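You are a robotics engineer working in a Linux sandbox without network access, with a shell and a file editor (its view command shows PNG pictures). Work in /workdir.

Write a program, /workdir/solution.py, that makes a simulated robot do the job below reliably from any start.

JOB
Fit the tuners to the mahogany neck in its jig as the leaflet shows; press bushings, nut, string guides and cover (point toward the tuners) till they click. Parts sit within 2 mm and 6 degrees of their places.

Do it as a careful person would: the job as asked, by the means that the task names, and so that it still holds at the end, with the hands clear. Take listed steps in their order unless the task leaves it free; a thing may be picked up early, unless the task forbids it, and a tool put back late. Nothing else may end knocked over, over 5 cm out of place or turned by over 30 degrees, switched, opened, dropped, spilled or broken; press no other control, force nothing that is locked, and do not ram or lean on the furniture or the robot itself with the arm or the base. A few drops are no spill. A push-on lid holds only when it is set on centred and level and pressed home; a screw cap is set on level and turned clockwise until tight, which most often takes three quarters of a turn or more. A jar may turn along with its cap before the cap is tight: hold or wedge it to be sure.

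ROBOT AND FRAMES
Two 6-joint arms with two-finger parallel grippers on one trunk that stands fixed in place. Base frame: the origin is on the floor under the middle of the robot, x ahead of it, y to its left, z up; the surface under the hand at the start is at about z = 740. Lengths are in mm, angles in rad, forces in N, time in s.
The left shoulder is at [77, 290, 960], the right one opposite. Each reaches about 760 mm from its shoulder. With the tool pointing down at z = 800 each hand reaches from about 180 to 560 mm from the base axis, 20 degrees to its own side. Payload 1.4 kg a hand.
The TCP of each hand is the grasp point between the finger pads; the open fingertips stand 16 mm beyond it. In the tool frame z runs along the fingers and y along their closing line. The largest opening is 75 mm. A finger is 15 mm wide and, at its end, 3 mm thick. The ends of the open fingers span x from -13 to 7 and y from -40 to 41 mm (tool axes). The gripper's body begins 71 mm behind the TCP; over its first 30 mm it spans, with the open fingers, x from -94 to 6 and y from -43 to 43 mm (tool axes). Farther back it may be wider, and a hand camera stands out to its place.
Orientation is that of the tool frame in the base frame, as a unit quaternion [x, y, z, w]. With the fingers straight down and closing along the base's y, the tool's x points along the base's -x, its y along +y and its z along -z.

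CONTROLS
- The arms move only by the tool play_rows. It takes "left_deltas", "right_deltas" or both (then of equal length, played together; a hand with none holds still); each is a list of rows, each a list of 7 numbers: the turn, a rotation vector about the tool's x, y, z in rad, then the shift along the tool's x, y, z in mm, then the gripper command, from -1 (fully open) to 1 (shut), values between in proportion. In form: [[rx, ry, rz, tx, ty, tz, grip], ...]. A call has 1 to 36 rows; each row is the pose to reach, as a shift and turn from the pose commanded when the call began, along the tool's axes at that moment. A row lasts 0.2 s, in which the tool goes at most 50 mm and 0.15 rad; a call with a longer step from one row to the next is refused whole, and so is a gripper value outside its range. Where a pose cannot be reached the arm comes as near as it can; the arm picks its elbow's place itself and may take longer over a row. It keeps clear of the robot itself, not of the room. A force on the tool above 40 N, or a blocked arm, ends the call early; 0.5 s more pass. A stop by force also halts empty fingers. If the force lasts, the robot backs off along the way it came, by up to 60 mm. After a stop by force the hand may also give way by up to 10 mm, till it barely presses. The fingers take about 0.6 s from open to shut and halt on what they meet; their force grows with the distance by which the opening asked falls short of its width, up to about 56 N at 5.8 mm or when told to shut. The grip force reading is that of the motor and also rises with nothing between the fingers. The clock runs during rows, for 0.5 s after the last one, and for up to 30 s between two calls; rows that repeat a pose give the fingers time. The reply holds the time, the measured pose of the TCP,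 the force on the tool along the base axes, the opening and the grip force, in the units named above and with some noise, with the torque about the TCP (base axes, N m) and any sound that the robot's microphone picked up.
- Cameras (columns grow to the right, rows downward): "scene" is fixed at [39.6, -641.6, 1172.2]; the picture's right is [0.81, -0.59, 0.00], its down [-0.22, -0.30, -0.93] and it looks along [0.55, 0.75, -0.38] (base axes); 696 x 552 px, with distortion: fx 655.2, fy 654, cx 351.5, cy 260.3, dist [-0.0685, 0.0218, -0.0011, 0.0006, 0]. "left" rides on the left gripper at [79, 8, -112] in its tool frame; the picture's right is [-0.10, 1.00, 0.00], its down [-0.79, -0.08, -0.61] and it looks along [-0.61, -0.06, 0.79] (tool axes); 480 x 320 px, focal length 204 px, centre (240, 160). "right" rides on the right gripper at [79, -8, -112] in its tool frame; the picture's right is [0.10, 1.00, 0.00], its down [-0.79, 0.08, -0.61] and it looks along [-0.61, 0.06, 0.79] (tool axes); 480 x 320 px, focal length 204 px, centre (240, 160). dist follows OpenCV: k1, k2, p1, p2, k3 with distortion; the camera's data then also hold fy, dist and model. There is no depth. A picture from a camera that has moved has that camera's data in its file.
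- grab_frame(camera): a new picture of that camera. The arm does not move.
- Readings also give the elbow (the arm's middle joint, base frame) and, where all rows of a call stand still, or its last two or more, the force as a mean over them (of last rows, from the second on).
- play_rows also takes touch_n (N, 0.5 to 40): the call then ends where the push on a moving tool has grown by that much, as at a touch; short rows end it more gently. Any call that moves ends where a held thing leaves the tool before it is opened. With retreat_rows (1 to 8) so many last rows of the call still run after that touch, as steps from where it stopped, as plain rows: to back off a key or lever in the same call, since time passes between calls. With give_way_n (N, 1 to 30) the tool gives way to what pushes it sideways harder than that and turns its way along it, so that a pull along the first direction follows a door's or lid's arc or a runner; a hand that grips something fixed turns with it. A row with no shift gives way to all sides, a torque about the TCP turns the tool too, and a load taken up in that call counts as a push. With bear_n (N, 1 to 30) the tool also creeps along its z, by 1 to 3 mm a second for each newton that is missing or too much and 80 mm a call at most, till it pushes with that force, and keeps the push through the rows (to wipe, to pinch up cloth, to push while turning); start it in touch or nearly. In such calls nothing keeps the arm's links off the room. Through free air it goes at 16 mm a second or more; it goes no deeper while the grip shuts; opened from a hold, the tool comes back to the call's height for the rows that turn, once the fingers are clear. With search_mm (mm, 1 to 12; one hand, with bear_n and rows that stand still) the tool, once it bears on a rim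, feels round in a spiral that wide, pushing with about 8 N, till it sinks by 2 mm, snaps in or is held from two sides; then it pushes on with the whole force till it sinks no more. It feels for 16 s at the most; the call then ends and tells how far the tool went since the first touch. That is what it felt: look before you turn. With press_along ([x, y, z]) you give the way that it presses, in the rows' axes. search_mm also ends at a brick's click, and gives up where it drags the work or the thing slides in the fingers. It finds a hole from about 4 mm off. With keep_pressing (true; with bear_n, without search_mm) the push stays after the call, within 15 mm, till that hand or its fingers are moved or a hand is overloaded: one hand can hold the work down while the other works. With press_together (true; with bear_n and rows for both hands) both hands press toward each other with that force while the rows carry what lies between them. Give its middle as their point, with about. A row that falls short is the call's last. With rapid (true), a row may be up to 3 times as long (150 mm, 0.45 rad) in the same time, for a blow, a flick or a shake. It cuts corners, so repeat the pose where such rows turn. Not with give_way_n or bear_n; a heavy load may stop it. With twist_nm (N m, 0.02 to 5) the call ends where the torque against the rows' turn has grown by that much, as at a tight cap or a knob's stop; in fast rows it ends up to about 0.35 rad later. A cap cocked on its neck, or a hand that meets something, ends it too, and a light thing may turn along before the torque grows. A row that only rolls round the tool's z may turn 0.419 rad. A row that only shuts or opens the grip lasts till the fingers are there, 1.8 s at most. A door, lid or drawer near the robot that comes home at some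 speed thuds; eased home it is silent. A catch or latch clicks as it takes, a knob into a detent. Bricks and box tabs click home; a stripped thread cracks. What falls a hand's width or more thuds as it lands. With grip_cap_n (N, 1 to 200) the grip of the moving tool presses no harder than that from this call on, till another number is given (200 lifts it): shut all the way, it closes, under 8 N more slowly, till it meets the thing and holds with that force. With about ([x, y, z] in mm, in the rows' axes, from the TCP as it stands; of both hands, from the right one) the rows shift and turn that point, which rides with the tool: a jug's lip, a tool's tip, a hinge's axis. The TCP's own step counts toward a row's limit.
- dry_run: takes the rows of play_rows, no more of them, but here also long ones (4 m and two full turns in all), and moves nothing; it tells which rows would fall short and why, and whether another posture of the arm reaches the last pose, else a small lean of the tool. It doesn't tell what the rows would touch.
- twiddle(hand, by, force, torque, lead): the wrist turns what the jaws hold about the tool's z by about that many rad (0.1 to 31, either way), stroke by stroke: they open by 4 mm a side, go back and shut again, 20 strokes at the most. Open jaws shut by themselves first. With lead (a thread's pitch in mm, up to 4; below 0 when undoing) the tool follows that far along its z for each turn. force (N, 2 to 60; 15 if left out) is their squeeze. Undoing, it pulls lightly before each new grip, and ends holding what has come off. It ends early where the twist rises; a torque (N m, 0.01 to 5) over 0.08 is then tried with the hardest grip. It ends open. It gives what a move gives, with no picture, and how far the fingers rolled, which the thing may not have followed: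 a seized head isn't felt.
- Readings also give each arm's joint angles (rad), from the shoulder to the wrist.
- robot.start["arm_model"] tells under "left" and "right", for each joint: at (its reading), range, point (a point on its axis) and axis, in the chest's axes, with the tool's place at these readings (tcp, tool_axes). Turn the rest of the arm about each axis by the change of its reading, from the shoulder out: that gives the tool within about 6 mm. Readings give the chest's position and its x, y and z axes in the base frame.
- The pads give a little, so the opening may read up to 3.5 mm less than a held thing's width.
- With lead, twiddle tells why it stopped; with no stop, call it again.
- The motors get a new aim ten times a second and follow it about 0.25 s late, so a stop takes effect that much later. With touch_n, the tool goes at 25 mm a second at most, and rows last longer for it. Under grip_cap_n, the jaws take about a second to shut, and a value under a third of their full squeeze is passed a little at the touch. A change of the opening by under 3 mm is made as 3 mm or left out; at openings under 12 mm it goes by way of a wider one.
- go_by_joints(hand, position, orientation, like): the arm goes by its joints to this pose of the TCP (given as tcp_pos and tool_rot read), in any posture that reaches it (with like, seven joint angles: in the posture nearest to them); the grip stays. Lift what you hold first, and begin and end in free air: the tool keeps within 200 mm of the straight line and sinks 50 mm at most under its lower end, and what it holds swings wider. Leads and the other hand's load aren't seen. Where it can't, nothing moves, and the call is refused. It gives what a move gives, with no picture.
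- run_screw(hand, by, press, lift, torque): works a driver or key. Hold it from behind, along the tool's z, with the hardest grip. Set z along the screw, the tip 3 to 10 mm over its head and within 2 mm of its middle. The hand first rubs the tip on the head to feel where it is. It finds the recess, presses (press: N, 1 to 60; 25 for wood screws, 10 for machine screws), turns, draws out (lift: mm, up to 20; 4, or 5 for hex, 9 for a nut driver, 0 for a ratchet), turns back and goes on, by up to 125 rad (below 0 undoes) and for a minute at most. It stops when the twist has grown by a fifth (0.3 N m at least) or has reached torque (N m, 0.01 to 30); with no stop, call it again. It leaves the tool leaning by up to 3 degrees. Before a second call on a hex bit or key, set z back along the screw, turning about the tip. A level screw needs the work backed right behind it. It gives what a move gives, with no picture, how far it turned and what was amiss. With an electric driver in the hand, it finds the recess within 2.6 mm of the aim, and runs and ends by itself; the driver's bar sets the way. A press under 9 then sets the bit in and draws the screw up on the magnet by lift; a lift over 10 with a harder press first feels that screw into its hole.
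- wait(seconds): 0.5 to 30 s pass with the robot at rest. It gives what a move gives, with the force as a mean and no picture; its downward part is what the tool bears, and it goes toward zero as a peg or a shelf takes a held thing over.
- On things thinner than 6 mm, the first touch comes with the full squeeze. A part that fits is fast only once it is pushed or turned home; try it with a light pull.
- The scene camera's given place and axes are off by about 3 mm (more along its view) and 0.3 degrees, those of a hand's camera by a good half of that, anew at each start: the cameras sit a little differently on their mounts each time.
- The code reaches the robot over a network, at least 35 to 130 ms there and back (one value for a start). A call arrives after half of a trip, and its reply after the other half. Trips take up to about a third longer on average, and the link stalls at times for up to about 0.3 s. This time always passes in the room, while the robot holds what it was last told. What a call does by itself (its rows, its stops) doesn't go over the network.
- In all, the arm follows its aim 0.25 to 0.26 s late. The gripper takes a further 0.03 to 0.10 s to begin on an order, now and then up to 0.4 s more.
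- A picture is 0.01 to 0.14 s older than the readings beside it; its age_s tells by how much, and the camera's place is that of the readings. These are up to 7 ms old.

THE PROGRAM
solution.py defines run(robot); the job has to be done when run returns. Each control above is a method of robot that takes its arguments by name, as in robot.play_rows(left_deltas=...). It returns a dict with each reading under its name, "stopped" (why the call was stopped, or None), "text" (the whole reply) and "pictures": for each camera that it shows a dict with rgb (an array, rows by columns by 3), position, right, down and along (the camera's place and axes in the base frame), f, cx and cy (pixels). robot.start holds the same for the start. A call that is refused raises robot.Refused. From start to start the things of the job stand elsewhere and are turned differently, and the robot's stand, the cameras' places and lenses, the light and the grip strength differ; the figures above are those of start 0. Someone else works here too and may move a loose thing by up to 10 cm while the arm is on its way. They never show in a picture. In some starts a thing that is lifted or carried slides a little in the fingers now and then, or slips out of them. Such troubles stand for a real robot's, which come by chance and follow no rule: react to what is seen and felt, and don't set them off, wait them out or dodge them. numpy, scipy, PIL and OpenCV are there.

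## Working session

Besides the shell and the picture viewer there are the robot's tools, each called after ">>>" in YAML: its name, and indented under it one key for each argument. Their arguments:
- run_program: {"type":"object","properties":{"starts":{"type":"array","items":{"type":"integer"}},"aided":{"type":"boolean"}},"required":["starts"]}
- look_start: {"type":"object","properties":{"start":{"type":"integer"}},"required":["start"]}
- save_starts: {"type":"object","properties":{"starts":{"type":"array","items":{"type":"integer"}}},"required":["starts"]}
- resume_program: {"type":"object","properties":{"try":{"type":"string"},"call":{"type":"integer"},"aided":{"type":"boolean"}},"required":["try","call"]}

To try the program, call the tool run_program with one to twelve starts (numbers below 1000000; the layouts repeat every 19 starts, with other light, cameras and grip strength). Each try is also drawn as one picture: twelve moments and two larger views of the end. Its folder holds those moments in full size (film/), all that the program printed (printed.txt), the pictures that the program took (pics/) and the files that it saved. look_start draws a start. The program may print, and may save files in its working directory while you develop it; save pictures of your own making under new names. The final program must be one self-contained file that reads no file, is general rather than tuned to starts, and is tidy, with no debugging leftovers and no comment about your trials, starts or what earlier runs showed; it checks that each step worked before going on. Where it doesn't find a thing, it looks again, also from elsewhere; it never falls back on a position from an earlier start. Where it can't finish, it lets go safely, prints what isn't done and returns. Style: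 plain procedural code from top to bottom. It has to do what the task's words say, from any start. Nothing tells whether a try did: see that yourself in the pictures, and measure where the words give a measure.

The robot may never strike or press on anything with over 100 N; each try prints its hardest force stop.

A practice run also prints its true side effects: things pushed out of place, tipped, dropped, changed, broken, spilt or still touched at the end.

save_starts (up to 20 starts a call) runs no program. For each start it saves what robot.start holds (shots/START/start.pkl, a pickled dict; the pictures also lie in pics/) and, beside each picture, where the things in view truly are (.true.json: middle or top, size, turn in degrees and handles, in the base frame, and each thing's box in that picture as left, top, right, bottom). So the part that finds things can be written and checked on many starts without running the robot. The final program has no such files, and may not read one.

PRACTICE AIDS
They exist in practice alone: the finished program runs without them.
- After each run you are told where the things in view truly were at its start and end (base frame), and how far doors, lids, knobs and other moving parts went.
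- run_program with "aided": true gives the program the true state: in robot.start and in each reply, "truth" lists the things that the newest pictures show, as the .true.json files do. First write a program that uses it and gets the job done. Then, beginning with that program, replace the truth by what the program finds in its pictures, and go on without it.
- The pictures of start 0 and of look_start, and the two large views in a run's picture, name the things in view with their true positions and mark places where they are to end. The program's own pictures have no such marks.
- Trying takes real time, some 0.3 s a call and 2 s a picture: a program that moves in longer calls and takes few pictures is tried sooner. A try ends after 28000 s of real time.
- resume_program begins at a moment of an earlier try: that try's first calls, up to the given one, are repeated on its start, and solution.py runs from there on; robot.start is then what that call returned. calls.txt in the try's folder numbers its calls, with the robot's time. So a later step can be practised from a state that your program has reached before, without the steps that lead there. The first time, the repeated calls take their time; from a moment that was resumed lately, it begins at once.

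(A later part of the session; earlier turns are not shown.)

```bash
cd /workdir && sed -n 591,1075p solution.py
```

```text
# ---------------------------------------------------------------- the parts' shapes

IVORY, BRASS, DARK, STEEL, MIRROR, SHADED = range(6)
CRADLE = ((0, 230, 15, 302, -16, "jig"), (0, -20, 37, 14, 0, "any"), (0, 517, 37, 14, 0, "any"))
PEGS = [(0, y, 3.0, 753.0) for y in np.linspace(-238, 4, 6)] + [(0, y, 4.5, 756.0) for y in (56, 104)]


def sphere_directions(count):
    height = 1 - (2 * np.arange(count) + 1) / count
    angle = np.arange(count) * np.pi * (3 - 5**0.5)
    return np.c_[np.sqrt(1 - height**2) * np.cos(angle), np.sqrt(1 - height**2) * np.sin(angle), height]


SIGHTS = sphere_directions(300)


def solid(material, outline, levels, frame=np.eye(4)):
    """A convex solid: the outline, scaled and raised as each (scale, height) of the levels says."""
    rings = np.array([apply(frame, np.c_[np.array(outline) * scale, np.full(len(outline), height)]) for scale, height in levels])
    following = np.roll(rings, -1, 1)
    faces = list(np.stack([rings[:-1], following[:-1], following[1:], rings[1:]], 2).reshape(-1, 4, 3))
    faces += [rings[0, ::-1], rings[-1]]
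    normals = np.array([unit(np.cross(face, np.roll(face, -1, 0)).sum(0)) for face in faces])
    offsets = np.array([face[0] @ normal for face, normal in zip(faces, normals)])
    return Record(material=material, faces=faces, normals=normals, offsets=offsets, corners=rings.reshape(-1, 3))


def turned_solid(material, levels, frame=np.eye(4)):
    return solid(material, circle(0, 0, 0.987, 0, 16)[:, :2], levels, frame)


def rounded(wide, long, radius):
    angles = np.repeat(np.arange(4), 3) * 90 * DEG + np.tile([0, 45, 90], 4) * DEG
    signs = np.repeat([[1, 1], [-1, 1], [-1, -1], [1, -1]], 3, 0)
    return signs * [wide - radius, long - radius] + radius * np.c_[np.cos(angles), np.sin(angles)]


def block(material, x, y, wide, long, bottom, top):
    return solid(material, np.array(rectangle(x, y, wide, long, 0))[:, :2], [(1, bottom), (1, top)])


def hidden(solids, points, sights):
    """For each line of sight and each point, whether one of the solids is in the way."""
    result = np.zeros((len(sights), len(points)), bool)
    for body in solids:
        slope = (sights @ body.normals.T + 1e-7).astype(np.float32)[:, None]
        crossing = (body.offsets - 0.03 - points @ body.normals.T).astype(np.float32) / slope
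        result |= np.where(slope < 0, crossing, 0).max(-1) < np.where(slope > 0, crossing, np.inf).min(-1)
    return result


def shape(solids, anchors, spacing, **facts):
    """Samples of a part's surface and edges, and the directions from which each can be seen.

    The anchors tell where in the part each telling material shows most, the clearest first.
    Among the facts, spins counts the turns about z that look alike (0 for a round part), and rests lists
    the attitudes to set it down in: the direction that then points up, and how many degrees it may be off.
    The lever tells how much a turn about z matters when the part is fitted.
    """
    skin, edges = [], []
    for body in solids:
        triangles = np.array([(face[0], face[k], face[k + 1], normal) for face, normal in zip(body.faces, body.normals)
                              for k in range(1, len(face) - 1)])
        first, second = triangles[:, 1] - triangles[:, 0], triangles[:, 2] - triangles[:, 0]
        areas = np.cumsum(length(np.cross(first, second)) / 2)
        count = np.arange(int(areas[-1] / spacing**2) + 1) + 0.5
        which = np.searchsorted(areas, count * areas[-1] / len(count))
        shares = np.outer(count, [0.7549, 0.5698]) % 1
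        shares = np.where(shares.sum(1, keepdims=True) > 1, 1 - shares, shares)
        points = triangles[which, 0] + shares[:, :1] * first[which] + shares[:, 1:] * second[which]
        skin.append(np.c_[points, triangles[which, 3], np.full(len(count), body.material)])
        sides = {}
        for face, normal in zip(body.faces, body.normals):
            for start, end in zip(face, np.roll(face, -1, 0)):
                sides.setdefault(tuple(sorted((tuple(start), tuple(end)))), []).append(normal)
        for (start, end), normals in sides.items():
            step = np.subtract(end, start)
            count = max(round(length(step) / (1.5 * spacing)), 1)
            if length(step) > 0.3:
                edges += [np.r_[start + step * (k + 0.5) / count, unit(step), normals[0], normals[1], length(step) / count]
                          for k in range(count)]
    skin, edges = np.vstack(skin), np.array(edges)
    skin_seen = ~hidden(solids, skin[:, :3] + 0.05 * skin[:, 3:6], SIGHTS)
    edge_seen = ~hidden(solids, edges[:, :3] + 0.05 * (edges[:, 6:9] + edges[:, 9:12]), SIGHTS)
    outer, outer_edges = skin_seen.any(0), edge_seen.any(0)
    corners = np.vstack([body.corners for body in solids])
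    hull = np.vstack([corners[np.unique((corners @ SIGHTS.T).argmax(0))], skin[outer, :3][::outer.sum() // 70 + 1]])
    colour = next(iter(anchors))
    return Record(solids=solids, anchors=anchors, colour=colour, patch=spacing**2, skin=skin[outer], edges=edges[outer_edges],
                  skin_seen=skin_seen[:, outer], edge_seen=edge_seen[:, outer_edges], hull=hull,
                  radius=length(corners - anchors[colour]).max(), **facts)


def with_up(up):
    """The shortest turn that makes this direction of a part point up."""
    axis = np.cross(unit(up), Z)
    return turn((unit(axis) if length(axis) > 1e-6 else X) * np.arccos(np.clip(unit(up)[2], -1, 1)))


def attitudes(resting, leaning, yaws):
    """Orientations in which a part may lie, and for each whether it would rest so on level ground."""
    ups = np.array([with_up(np.array(up, float)) for up in [*resting, *leaning]])
    spins = turn(np.outer(np.radians(yaws), Z))
    return Record(rotations=(spins[None] @ ups[:, None]).reshape(-1, 3, 3), resting=unit(np.array(resting, float)),
                  level=np.repeat(np.arange(len(ups)) < len(resting), len(spins)))


def tipped(degrees, toward=(0,)):
    return [(np.sin(a) * np.cos(b), np.sin(a) * np.sin(b), np.cos(a)) for a in np.radians(degrees) for b in np.radians(toward)]


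def tuner_shape(side):
    """Origin under the post, x toward the button; the shaft and most of the housing lie to this side."""
    offset = 7.6 * side
    solids = [solid(STEEL, rounded(9.85, 11.7, 3.7), [(1, 0), (1, 10.15)], pose(position=1.8 * side * Y)),
              turned_solid(STEEL, [(4.0, 10.15), (4.0, 15)]), turned_solid(STEEL, [(2.85, 15), (2.85, 36.9)]),
              turned_solid(STEEL, [(1.35, 9.85), (1.35, 26.5)], pose(turn(Y * np.pi / 2), (0, offset, 6.1))),
              solid(IVORY, rounded(6.85, 8.9, 4.7), [(1, 4.45), (1, 7.75)], pose(position=(33.1, offset, 0)))]
    fallen = [X, Y, -Y, (0.97, 0, -0.25), (0, 0.97, -0.25), (0.05, -0.93, -0.36), (-0.3, 0.9, -0.31), (-0.62, 0, -0.79)]
    leaning = tipped((18, 36), range(0, 360, 45)) + tipped((56, 80, 118), range(0, 360, 60))
    return shape(solids, {IVORY: (33.1, offset, 6), STEEL: (0, 1.8 * side, 8)}, 2.0, weight=(2, 1.5 * side, 8), spins=1, lever=20, needed=3, scatter=6,
                 rests=[(Z, 28), (side * Y, 12)], attitudes=attitudes([Z, *np.multiply(fallen, [1, side, 1])], leaning, range(0, 360, 8)))


def part_shapes():
    bushing = [turned_solid(BRASS, [(4.55, 0), (4.55, 5.9)]), turned_solid(BRASS, [(7.04, 5.9), (7.04, 7.8), (6.5, 9)]),
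               turned_solid(DARK, [(3.1, -0.08), (3.1, 9.08)])]
    guide = [turned_solid(STEEL, [(1.2, 0), (1.8, 0.8), (1.8, 6.3)]), turned_solid(STEEL, [(3.45, 6.3), (3.45, 12.6)]),
             turned_solid(STEEL, [(5.4, 12.6), (5.4, 15.7)])]
    nut = [block(IVORY, 0, 0, 21.5, 2.25, 0, 9.5)]
    cover = [block(DARK, 0, 0, 3.5, 10.7, 0, 6.15),
             solid(IVORY, [(0, -19.1), (7, -11.7), (10.5, 17.15), (-10.5, 17.15), (-7, -11.7)], [(1, 6.15), (1, 8.9)])]
    rolled_nut = [(x, *np.array(up)[[0, 2]]) for x in (-0.25, 0, 0.25) for up in tipped(range(-60, 91, 30))]
    return {
        "far tuner": tuner_shape(-1), "near tuner": tuner_shape(1),
        "bushing": shape(bushing, {BRASS: (0, 0, 6)}, 1.2, weight=(0, 0, 6), spins=0, lever=0, needed=6, scatter=4,
                         rests=[(Z, 20), (*tipped((63,)), 36), (-Z, 20)],
                         attitudes=attitudes(tipped((0, 63, 180)), tipped((15, 30, 45, 80, 95, 115, 135, 158)), range(0, 360, 15))),
        "guide": shape(guide, {STEEL: (0, 0, 10)}, 1.1, weight=(0, 0, 11.5), spins=0, lever=0, needed=2, scatter=6,
                       rests=[(*tipped((73,)), 40), (-Z, 15)],
                       attitudes=attitudes(tipped((73, 180)), tipped((0, 20, 40, 57, 90, 108, 128, 155)), range(0, 360, 12))),
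        "nut": shape(nut, {IVORY: (0, 0, 5)}, 1.8, weight=(0, 0, 5), spins=2, lever=90, needed=1, scatter=10,
                     rests=[(Z, 16), (Y, 36), (-Y, 36), (-Z, 16)],
                     attitudes=attitudes([Y, Z], rolled_nut, range(0, 180, 5))),
        "cover": shape(cover, {IVORY: (0, 0, 7.5)}, 1.7, weight=(0, 0, 6), spins=1, lever=25, needed=1, scatter=6,
                       rests=[(Z, 14), *((up, 60) for up in tipped((38, -38))), (-Z, 30)],
                       attitudes=attitudes([Z, -Z], tipped((14, 28, 42, 60), range(0, 360, 45)), range(0, 360, 10))),
    }


# ---------------------------------------------------------------- finding parts in pictures

MAP_CORNER, MAP_SIZE = np.array([-330, -450]), (660, 1130)
# Tones of the surfaces behind the parts, and how far they vary.
BACKDROP = {"mat": (0, 0, 0, 0.035, 0.035, 0.14), "wood": (0.53, -0.08, -0.2, 0.05, 0.06, 0.16),
            "jig": (0.43, -0.18, 0.45, 0.04, 0.07, 0.16), "nest": (-0.2, 0.62, -0.1, 0.1, 0.1, 0.2),
            "mahogany": (0.7, -0.06, -0.2, 0.08, 0.07, 0.2), "dim": (0.55, -0.15, -0.7, 0.16, 0.2, 0.4),
            "any": (0.3, 0, 0, 2, 2, 2)}
OFF_THE_MAT = ((TABLE_FRONT - 248, 100), (465, 840), (560, 100))  # the floor, the leaflet and the back of the table


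def ground_blocks():
    """What parts may rest on, as (outline of the top, backdrop of top and sides), from low to high."""
    blocks = [(np.array(rectangle(x, y, 250, 900, TABLE)), TABLE, "any", "any") for x, y in OFF_THE_MAT]
    for name, top, side in (("strip", "wood", "dim"), ("board", "wood", "dim"), ("jig", "jig", "dim"),
                            ("nest", "nest", "nest"), ("cork", "dim", "dim")):
        body, *slab = SLABS[name]
        frame = S.body[body]
        blocks.append((apply(frame, np.array(rectangle(*slab))), 754 if slab[-1] > 754 else TABLE, top, side))
        if name == "strip":
            blocks += [(apply(frame, circle(*peg, 8)), 749, "jig", "dim") for peg in PEGS]
    head = [(k * x, y, HEAD_TOP) for k in (1, -1) for x, y in HEAD_SIDE] + [(k * 22, NUT_EDGE, HEAD_TOP) for k in (1, -1)]
    shank = [(k * neck_half_width(y), y, FINGERBOARD_TOP) for k in (1, -1) for y in (NUT_EDGE, NECK_END)]
    if S.cradle is not None:
        blocks += [(apply(S.cradle, np.array(rectangle(*slab))), TABLE, top, "dim") for *slab, top in CRADLE]
    if S.neck_known:
        neck = S.body["neck"]
        tops = ((head, "mahogany"), (rectangle(0, 103.5, 21.5, 2.6, 20.5), "dim"), (rectangle(0, 98.7, 21.5, 2.2, 23.2), "dim"),
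                (shank, "any"), (rectangle(0, 121, 21.5, 15, FINGERBOARD_TOP), "dim"))
        blocks += [(apply(neck, np.array(outline)), neck[2, 3] + 13 * (name == "dim"), name, "dim" if name == "dim" else "any") for outline, name in tops]
    return blocks


def map_ground():
    S.ground = np.full(MAP_SIZE, TABLE, np.float32)
    for outline, _, _, _ in ground_blocks():
        fill(S.ground, (outline[:, :2] - MAP_CORNER)[:, ::-1], float(outline[:, 2].mean()))
    S.footing = cv2.erode(S.ground, np.ones((3, 3)))


def ground_at(points, ground=None):
    cells = np.clip((points[..., :2] - MAP_CORNER + 0.5).astype(int), 0, np.subtract(MAP_SIZE, 1))
    return (S.ground if ground is None else ground)[cells[..., 0], cells[..., 1]]


def evidence(view):
    """For each material, a map of how well each pixel speaks for it rather than for the bare bench."""
    if getattr(view, "maps", None) is not None:
        return view.maps
    labels = np.zeros(PICTURE, np.uint8)
    for outline, foot, top, side in ground_blocks():
        for points, name in ((np.vstack([outline, outline * [1, 1, 0] + foot * Z]), side), (outline, top)):
            fill(labels, silhouette(view.camera, points), list(BACKDROP).index(name))
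    table = np.array(list(BACKDROP.values()), np.float32)[labels]
    mean = cv2.GaussianBlur(table[..., :3], (0, 0), 1.1)
    variance = cv2.GaussianBlur(table[..., :3] ** 2 + table[..., 3:] ** 2, (0, 0), 1.1) - mean**2
    tone, rgb = cv2.GaussianBlur(view.tone, (0, 0), 0.6), cv2.GaussianBlur(view.rgb, (0, 0), 0.6)
    grain = (2.2 / (rgb[..., [0, 2, 1]] + 2)) ** 2
    away = tone - mean
    away[..., 2] = np.where(away[..., 2] < 0, away[..., 2] / 4, away[..., 2])
    strange = np.clip((np.sqrt(np.sum(away**2 / (variance + grain), -1)) - 1.8) / 1.8, 0, 1)
    red, blue, light = np.moveaxis(tone, -1, 0)

    def within(value, low, high, margin):
        return np.clip(np.minimum(value - low, high - value) / margin + 1, 0, 1)

    glare = within(rgb[..., 1], 238, 999, 20)
    ivory = within(red, 0.24, 0.35, 0.08) * within(blue, -0.06, 0.13, 0.07) * (0.6 + 0.4 * within(light, 0.2, 9, 0.5))
    brass = within(blue, -9, -0.3, 0.17) * within(red, 0.1, 0.8, 0.2)
    steel = within(red, 0.17, 0.33, 0.1) * within(blue, 0.11, 0.3, 0.1)
    ivory, brass, steel = np.maximum(ivory, glare * (blue > -0.05)), np.maximum(brass, glare * 0.8), np.maximum(steel, glare * (blue > 0.05))
    dark = within(light, -9, -0.9, 0.6)
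    view.maps = np.array([strange * (1.7 * ivory + 0.3) - 1, strange * (1.7 * brass + 0.3) - 1, 1.2 * dark - 0.4,
                          strange * (0.8 * steel + 0.8) - 0.6, strange * (0.6 - 0.4 * ivory * (light > 0.2)) - 0.12,
                          strange * (0.7 * ivory + 0.6) - 0.3], np.float32)
    view.maps[:, (labels == list(BACKDROP).index("any")) | (view.mask > 0)] = 0
    view.slopes = np.dstack([cv2.Sobel(np.sqrt(view.rgb + 2), cv2.CV_32F, *order, scale=1 / 8) for order in ((1, 0), (0, 1))])
    return view.maps


def choose(weights, count):
    """For each row, so many columns drawn evenly by weight, and the weight that each then stands for."""
    total = weights.sum(1) + 1e-9
    running = np.cumsum(weights, 1) / total[:, None] + np.arange(len(weights))[:, None]
    wanted = (np.arange(count) + 0.5) / count + np.arange(len(weights))[:, None]
    index = np.searchsorted(running.ravel(), wanted) - weights.shape[1] * np.arange(len(weights))[:, None]
    return np.clip(index, 0, weights.shape[1] - 1), total / count


def sights_of(model, frames, view):
    """The direction to the camera in each part frame, and the nearest tabulated direction."""
    sight = unit(apply(inverse(frames), view.camera[None, :3, 3])[:, 0] - model.weight)
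    return sight, (sight @ SIGHTS.T).argmax(1)


def visible_skin(model, frames, view, count):
    """Points spread evenly over what shows of the part, their materials, and the area of each."""
    sight, nearest = sights_of(model, frames, view)
    facing = sight @ model.skin[:, 3:6].T
    index, area = choose(np.maximum(facing, 0) * model.skin_seen[nearest] * model.patch, count)
    skin = model.skin[index]
    mirrored = 2 * np.take_along_axis(facing, index, 1)[..., None] * skin[..., 3:6] - sight[:, None]
    low = (skin[..., 6] == STEEL) & (np.sum(mirrored * frames[:, None, 2, :3], -1) < 0.05)
    steep = (skin[..., 6] == IVORY) & (np.sum(skin[..., 3:6] * frames[:, None, 2, :3], -1) < 0.45)
    return apply(frames, skin[..., :3]), np.select([low, steep], [MIRROR, SHADED], skin[..., 6]).astype(int), area


def visible_edges(model, frames, view, count):
    """Points spread along the part's outline and creases, their directions, and the length of each."""
    sight, nearest = sights_of(model, frames, view)
    edges = model.edges
    first, second = sight @ edges[:, 6:9].T > 0, sight @ edges[:, 9:12].T > 0
    crease = np.sum(edges[:, 6:9] * edges[:, 9:12], 1) < 0.5
    shown = ((first != second) + 0.5 * (first & second & crease)) * model.edge_seen[nearest]
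    index, step = choose(shown * edges[:, 12] * np.sqrt(np.maximum(1 - (sight @ edges[:, 3:6].T) ** 2, 0)), count)
    return apply(frames, edges[index, :3]), edges[index, 3:6] @ np.swapaxes(frames[:, :3, :3], 1, 2), step


def unhidden(view, points, pixels):
    """Which points are behind neither the gripper nor the bench."""
    line = points + np.multiply.outer([1.5, 5, 10, 18], unit(view.camera[:3, 3] - points))
    return (sample(view.mask, pixels, cv2.INTER_NEAREST) == 0) & np.all(ground_at(line, S.footing) < line[..., 2] + 0.5, 0)


def resting_lift(model, frames):
    """How far each pose has to be raised to just touch the ground."""
    points = apply(frames, model.hull)
    return (ground_at(points, S.footing) - points[..., 2]).max(-1)


def resolution(view, point):
    return FOCAL / max(project(view.camera, point)[1], 1)


def in_sight(view, point, margin=0.0):
    pixel, depth = project(view.camera, np.asarray(point, float))
    border = 3 + margin * FOCAL / max(depth, 1)
    return (depth > 30 and np.all(pixel > border) and np.all(pixel < np.array(PICTURE[::-1]) - border)
            and not view.mask[int(pixel[1]), int(pixel[0])])


def rough_poses(model, views, spot, anchor, count):
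    """The poses with a point of the part near a spot that best fit the colours in the views, trying all attitudes."""
    rotations, level = model.attitudes.rotations, model.attitudes.level
    near = ground_at(spot + np.vstack([circle(0, 0, share * (model.radius + 4), 0, 24) for share in (0.3, 0.6, 1)]))
    if np.ptp(near) < 1:
        keep = level | (np.arange(len(level)) % 3 == 0)
        rotations, level = rotations[keep], level[keep]
    steps = np.linspace(-model.scatter, model.scatter, 7)
    shifts = np.array([(x, y, 0) for x in steps for y in steps if np.hypot(x, y) < 1.1 * model.scatter])
    frames = pose(rotations, spot - rotations @ np.array(anchor, float))
    hull = apply(frames, model.hull).astype(np.float32)
    lifts = np.stack([(ground_at(hull + shift, S.footing) - hull[..., 2]).max(1) for shift in shifts.astype(np.float32)], 1)
    middle = np.median(lifts, 1, keepdims=True)
    frames, score = shifted(frames, middle * Z), 0
    for view in views:
        points, material, area = visible_skin(model, frames, view, 48)
        centres = spot + shifts + lifts[..., None] * Z
        moves = project(view.camera, centres)[0] - project(view.camera, spot + middle[..., None] * Z)[0]
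        pixels = project(view.camera, points)[0][:, None].astype(np.float32) + moves[:, :, None].astype(np.float32)
        pixels[..., 1] = np.clip(pixels[..., 1], 0, PICTURE[0] - 1) + (PICTURE[0] * material[:, None]).astype(np.float32)
        maps = evidence(view).reshape(-1, PICTURE[1])
        score = score + sample(maps, pixels).sum(-1) * area[:, None] * min(resolution(view, spot), 1.5)
    best = score.argmax(1)
    rows = np.arange(len(best))
    frames, score = shifted(frames, shifts[best] + (lifts[rows, best][:, None] - middle) * Z), score[rows, best]
    chosen = []
    marks = apply(frames, model.hull[::len(model.hull) // 8]) if model.spins else apply(frames, np.outer([0, 12], Z))
    for wanted, quota in ((level, count // 2), (~level, count)):
        left = np.where(wanted, score, -np.inf)
        while len(chosen) < quota and left.max() > -np.inf:
            chosen.append(left.argmax())
            left[length(marks - marks[chosen[-1]]).max(1) < 0.2 * model.radius + 1] = -np.inf
    return frames[chosen], level[chosen]


def edge_errors(model, frames, view, reach, count=72):
    """Matches the part's edges in a view; gives their points, gains, errors in pixels and merits."""
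    points, tangents, step = visible_edges(model, frames, view, count)
    pixels, normals, gain, _ = edge_geometry(view.camera, points, tangents)
    steps = np.arange(-np.ceil(reach) - 1, np.ceil(reach) + 1.1, 1.0 if reach > 2.5 else 0.5)
    slopes = np.dstack([sample(view.slopes[..., k:k + 3].copy(), pixels[:, :, None] + normals[:, :, None] * steps[:, None]).reshape(-1, len(steps), 3)
                        for k in (0, 3)]).reshape(-1, len(steps), 2, 3)
    flat = normals.reshape(-1, 1, 2, 1).astype(np.float32)
    across = length(slopes[:, :, 0] * flat[:, :, 0] + slopes[:, :, 1] * flat[:, :, 1])
    clarity = across**2 / (np.sum(slopes**2, (2, 3)) + 0.02)
    merit = clarity**2 * across / (across + 0.5) * np.exp(-0.5 * (steps / reach) ** 2) * (abs(steps) <= reach)
    error, merit = best_peaks(across, merit, steps)
    free = unhidden(view, points, pixels)
    return points, gain, error.reshape(free.shape), merit.reshape(free.shape) * free, step[:, None] * free


def refine(model, views, frames, prior, twists=0.0, rests=True, reaches=(3.0, 2.2, 1.5, 1.0, 0.8)):
    """Pulls the poses onto the edges in the views.

    The prior is each pose's information matrix, and the twists tell how far each pose starts from the expected one.
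    """
    total = np.zeros((len(frames), 6)) + twists
    for reach in reaches:
        hub = apply(frames, np.array([model.weight], float))
        slopes, errors, weights, scales = [], [], [], []
        for view in views:
            evidence(view)
            size = resolution(view, hub[0, 0])
            points, gain, error, merit, step = edge_errors(model, frames, view, max(reach * size, 1.5))
            slopes.append(np.concatenate([np.cross(points - hub, gain), gain], -1))
            errors.append(error)
            weights.append(merit * step * size / 3)
            scales.append(np.full(error.shape, max(reach * size / 3, 0.45)))
        slopes, errors, weights, scales = (np.concatenate(each, 1) for each in (slopes, errors, weights, scales))
        fixed, pull = prior + np.diag([20, 20, 20, 0.1, 0.1, 0.1]), -np.einsum("hij,hj->hi", np.broadcast_to(prior, (len(frames), 6, 6)), total)
        fixed = np.broadcast_to(fixed, (len(frames), 6, 6)).copy()
        if rests:
            fixed[:, 5, 5] += np.where(prior[..., 0, 0] > 1e3, 30, 1)
            pull[:, 5] += np.where(prior[..., 0, 0] > 1e3, 30, 1) * np.clip(resting_lift(model, frames), -2, 2)
        move = np.zeros((len(frames), 6))
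        for _ in range(3):
            weight = weights / (scales**2 + (errors - np.einsum("hni,hi->hn", slopes, move)) ** 2)
            weighted = np.swapaxes(slopes * weight[..., None], 1, 2)
            move = np.linalg.solve(fixed + weighted @ slopes, pull[..., None] + weighted @ errors[..., None])[..., 0]
        total += move
        spin = turn(move[:, :3])
        frames = pose(spin @ frames[:, :3, :3], np.einsum("hij,hj->hi", spin, frames[:, :3, 3] - hub[:, 0]) + hub[:, 0] + move[:, 3:])
    return frames


def appraise(model, views, frames):
    """For each pose: the evidence for it, and the shares of its colours and of its edges that fit."""
    colour = area_seen = edges = length_seen = 1e-6
    for view in views:
        maps, size = evidence(view), resolution(view, frames[0, :3, 3])
        points, material, area = visible_skin(model, frames, view, 240)
        pixels = project(view.camera, points)[0]
        area = (area * min(size, 1.5))[:, None] * unhidden(view, points, pixels)
        area_seen = area_seen + np.sum(area * np.array([1, 1, 1, 1, 0.3, 0.5])[material], 1)
        pixels[..., 1] = np.clip(pixels[..., 1], 0, PICTURE[0] - 1) + PICTURE[0] * material
        colour = colour + np.sum(area * sample(maps.reshape(-1, PICTURE[1]), pixels), 1)
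        _, _, error, merit, step = edge_errors(model, frames, view, 1.5, 120)
        step = step * min(size, 1.5)
        edges = edges + np.sum(merit * np.exp(-(error / (0.5 + 0.25 * size)) ** 2) * step, 1)
        length_seen = length_seen + step.sum(1)
    return colour + 4 * (edges - 0.15 * length_seen), colour / area_seen, edges / length_seen


def views_on(views, spot, count=3):
    """The few views that show a spot best."""
    showing = [view for view in views if in_sight(view, spot, 6)]
    return sorted(showing, key=lambda view: length(view.camera[:3, 3] - spot) + 60 * (not in_sight(view, spot, 25)))[:count]


def new_part(kind, frame, **facts):
    """A part is fitted once it is in its place, and lodged if it is stuck there askew."""
    return Record(kind=kind, frame=frame, fitted=False, lodged=False, tries=0, failed=[], **facts)


def identify(kinds, views, spot, material):
    """The part of one of these kinds that best explains a material that the views show at a spot."""
    best = None
    for kind in kinds:
        model = S.shapes[kind]
        frames, level = rough_poses(model, views, spot, model.anchors[material], 16)
        prior = np.where(level[:, None, None], np.diag([3e4, 3e4, 0, 0, 0, 0]), np.diag([8.0, 8, 0, 0, 0, 0]))
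        frames = refine(model, views, frames, prior)
        score, colour, edges = appraise(model, views, frames)
        skin = apply(frames, model.skin[:, :3])
        under = np.max([ground_at(skin + step) for step in (X, Y, -X, -Y)], 0)
        propped = np.any((skin[..., 2] < under + 1.5) & (under > under.min(1, keepdims=True) + 1), 1)
        score -= abs(score) * (np.where(level, 0, np.where(propped, 0.03, 0.12)) + 0.05 * np.maximum(abs(resting_lift(model, frames)) - 1, 0))
        k = score.argmax()
        if best is None or score[k] > best.score:
            best = new_part(kind, frames[k], score=score[k], colour=colour[k], edges=edges[k])
    return best


def spots_of(views, material, size, least, area):
    """Places on the bench where a material shows in the views, the clearest first."""
    grid = np.stack(np.meshgrid(np.arange(*area[0], 1.5), np.arange(*area[1], 1.5), indexing="ij"), -1)
    points = np.dstack([grid, ground_at(grid, S.footing) + 6])
    total, weights = 0, 0.02
    for view in views:
        pixels, depth = project(view.camera, points)
        weight = (depth > 30) * (sample(view.mask, pixels, cv2.INTER_NEAREST) == 0) * (200 / length(points - view.camera[:3, 3])) ** 5
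        total, weights = total + weight * np.maximum(sample(evidence(view)[material], pixels), 0), weights + weight
    smooth = cv2.GaussianBlur(total / weights, (0, 0), size / 1.5, borderType=cv2.BORDER_CONSTANT)
    peaks = (smooth >= cv2.dilate(smooth, np.ones((9, 9)))) & (smooth > least)
    return points[peaks][np.argsort(-smooth[peaks])]


def middle_of(part):
    return apply(part.frame, np.array([S.shapes[part.kind].weight], float))[0]


def distance_to(part, point):
    """How far a point is, seen from above, from what shows of a part."""
    skin = apply(part.frame, S.shapes[part.kind].skin[:, :3])
    return length((skin - point)[skin[:, 2] > ground_at(skin, S.footing) - 2, :2]).min(initial=np.inf)


def overlap(part, another):
    return distance_to(part, middle_of(another)) < 2.5


def lies_within(part, area):
    return all(low < at < high for at, (low, high) in zip(middle_of(part), area))


def is_doubtful(part):
    return part.edges < 0.3 and not (part.fitted or part.lodged)


def find_parts(views, area, known):
    """The parts that the views show within an area, ((least x, greatest x), (least y, greatest y)), besides those known."""
    found, fitted = [], [part.kind for part in known if part.fitted]
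    for material, size, least in ((IVORY, 5, 0.18), (BRASS, 3.5, 0.2), (STEEL, 3, 0.13)):
        wanted = [kind for kind, model in S.shapes.items() if material in model.anchors and fitted.count(kind) < model.needed]
        for spot in spots_of(views, material, size, least, area) if wanted else []:
            showing = views_on(views, spot)
            if not showing or any(distance_to(part, spot) < 3 for part in [*known, *(each for each in found if not is_doubtful(each))]):
                continue
            part = identify(wanted, showing, spot, material)
            if part.kind == "cover" and part.colour > 0.1 and part.edges < 0.4:  # upside down, its ivory shows far from its middle
                part = max(part, identify(["cover"], showing, middle_of(part), material), key=lambda each: each.score)
            rests = abs(resting_lift(S.shapes[part.kind], part.frame)) < (4 if part.edges < 0.45 else 9)
            if rests and part.colour > 0.15 and part.edges > 0.12 and part.colour + 3 * part.edges > 0.95:
                found.append(part)
    kept = []
    for part in sorted(found, key=lambda part: -part.score):
        if not any(overlap(better, part) for better in [*kept, *known]):
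            kept.append(part)
    return kept


# ---------------------------------------------------------------- moving the arms
```

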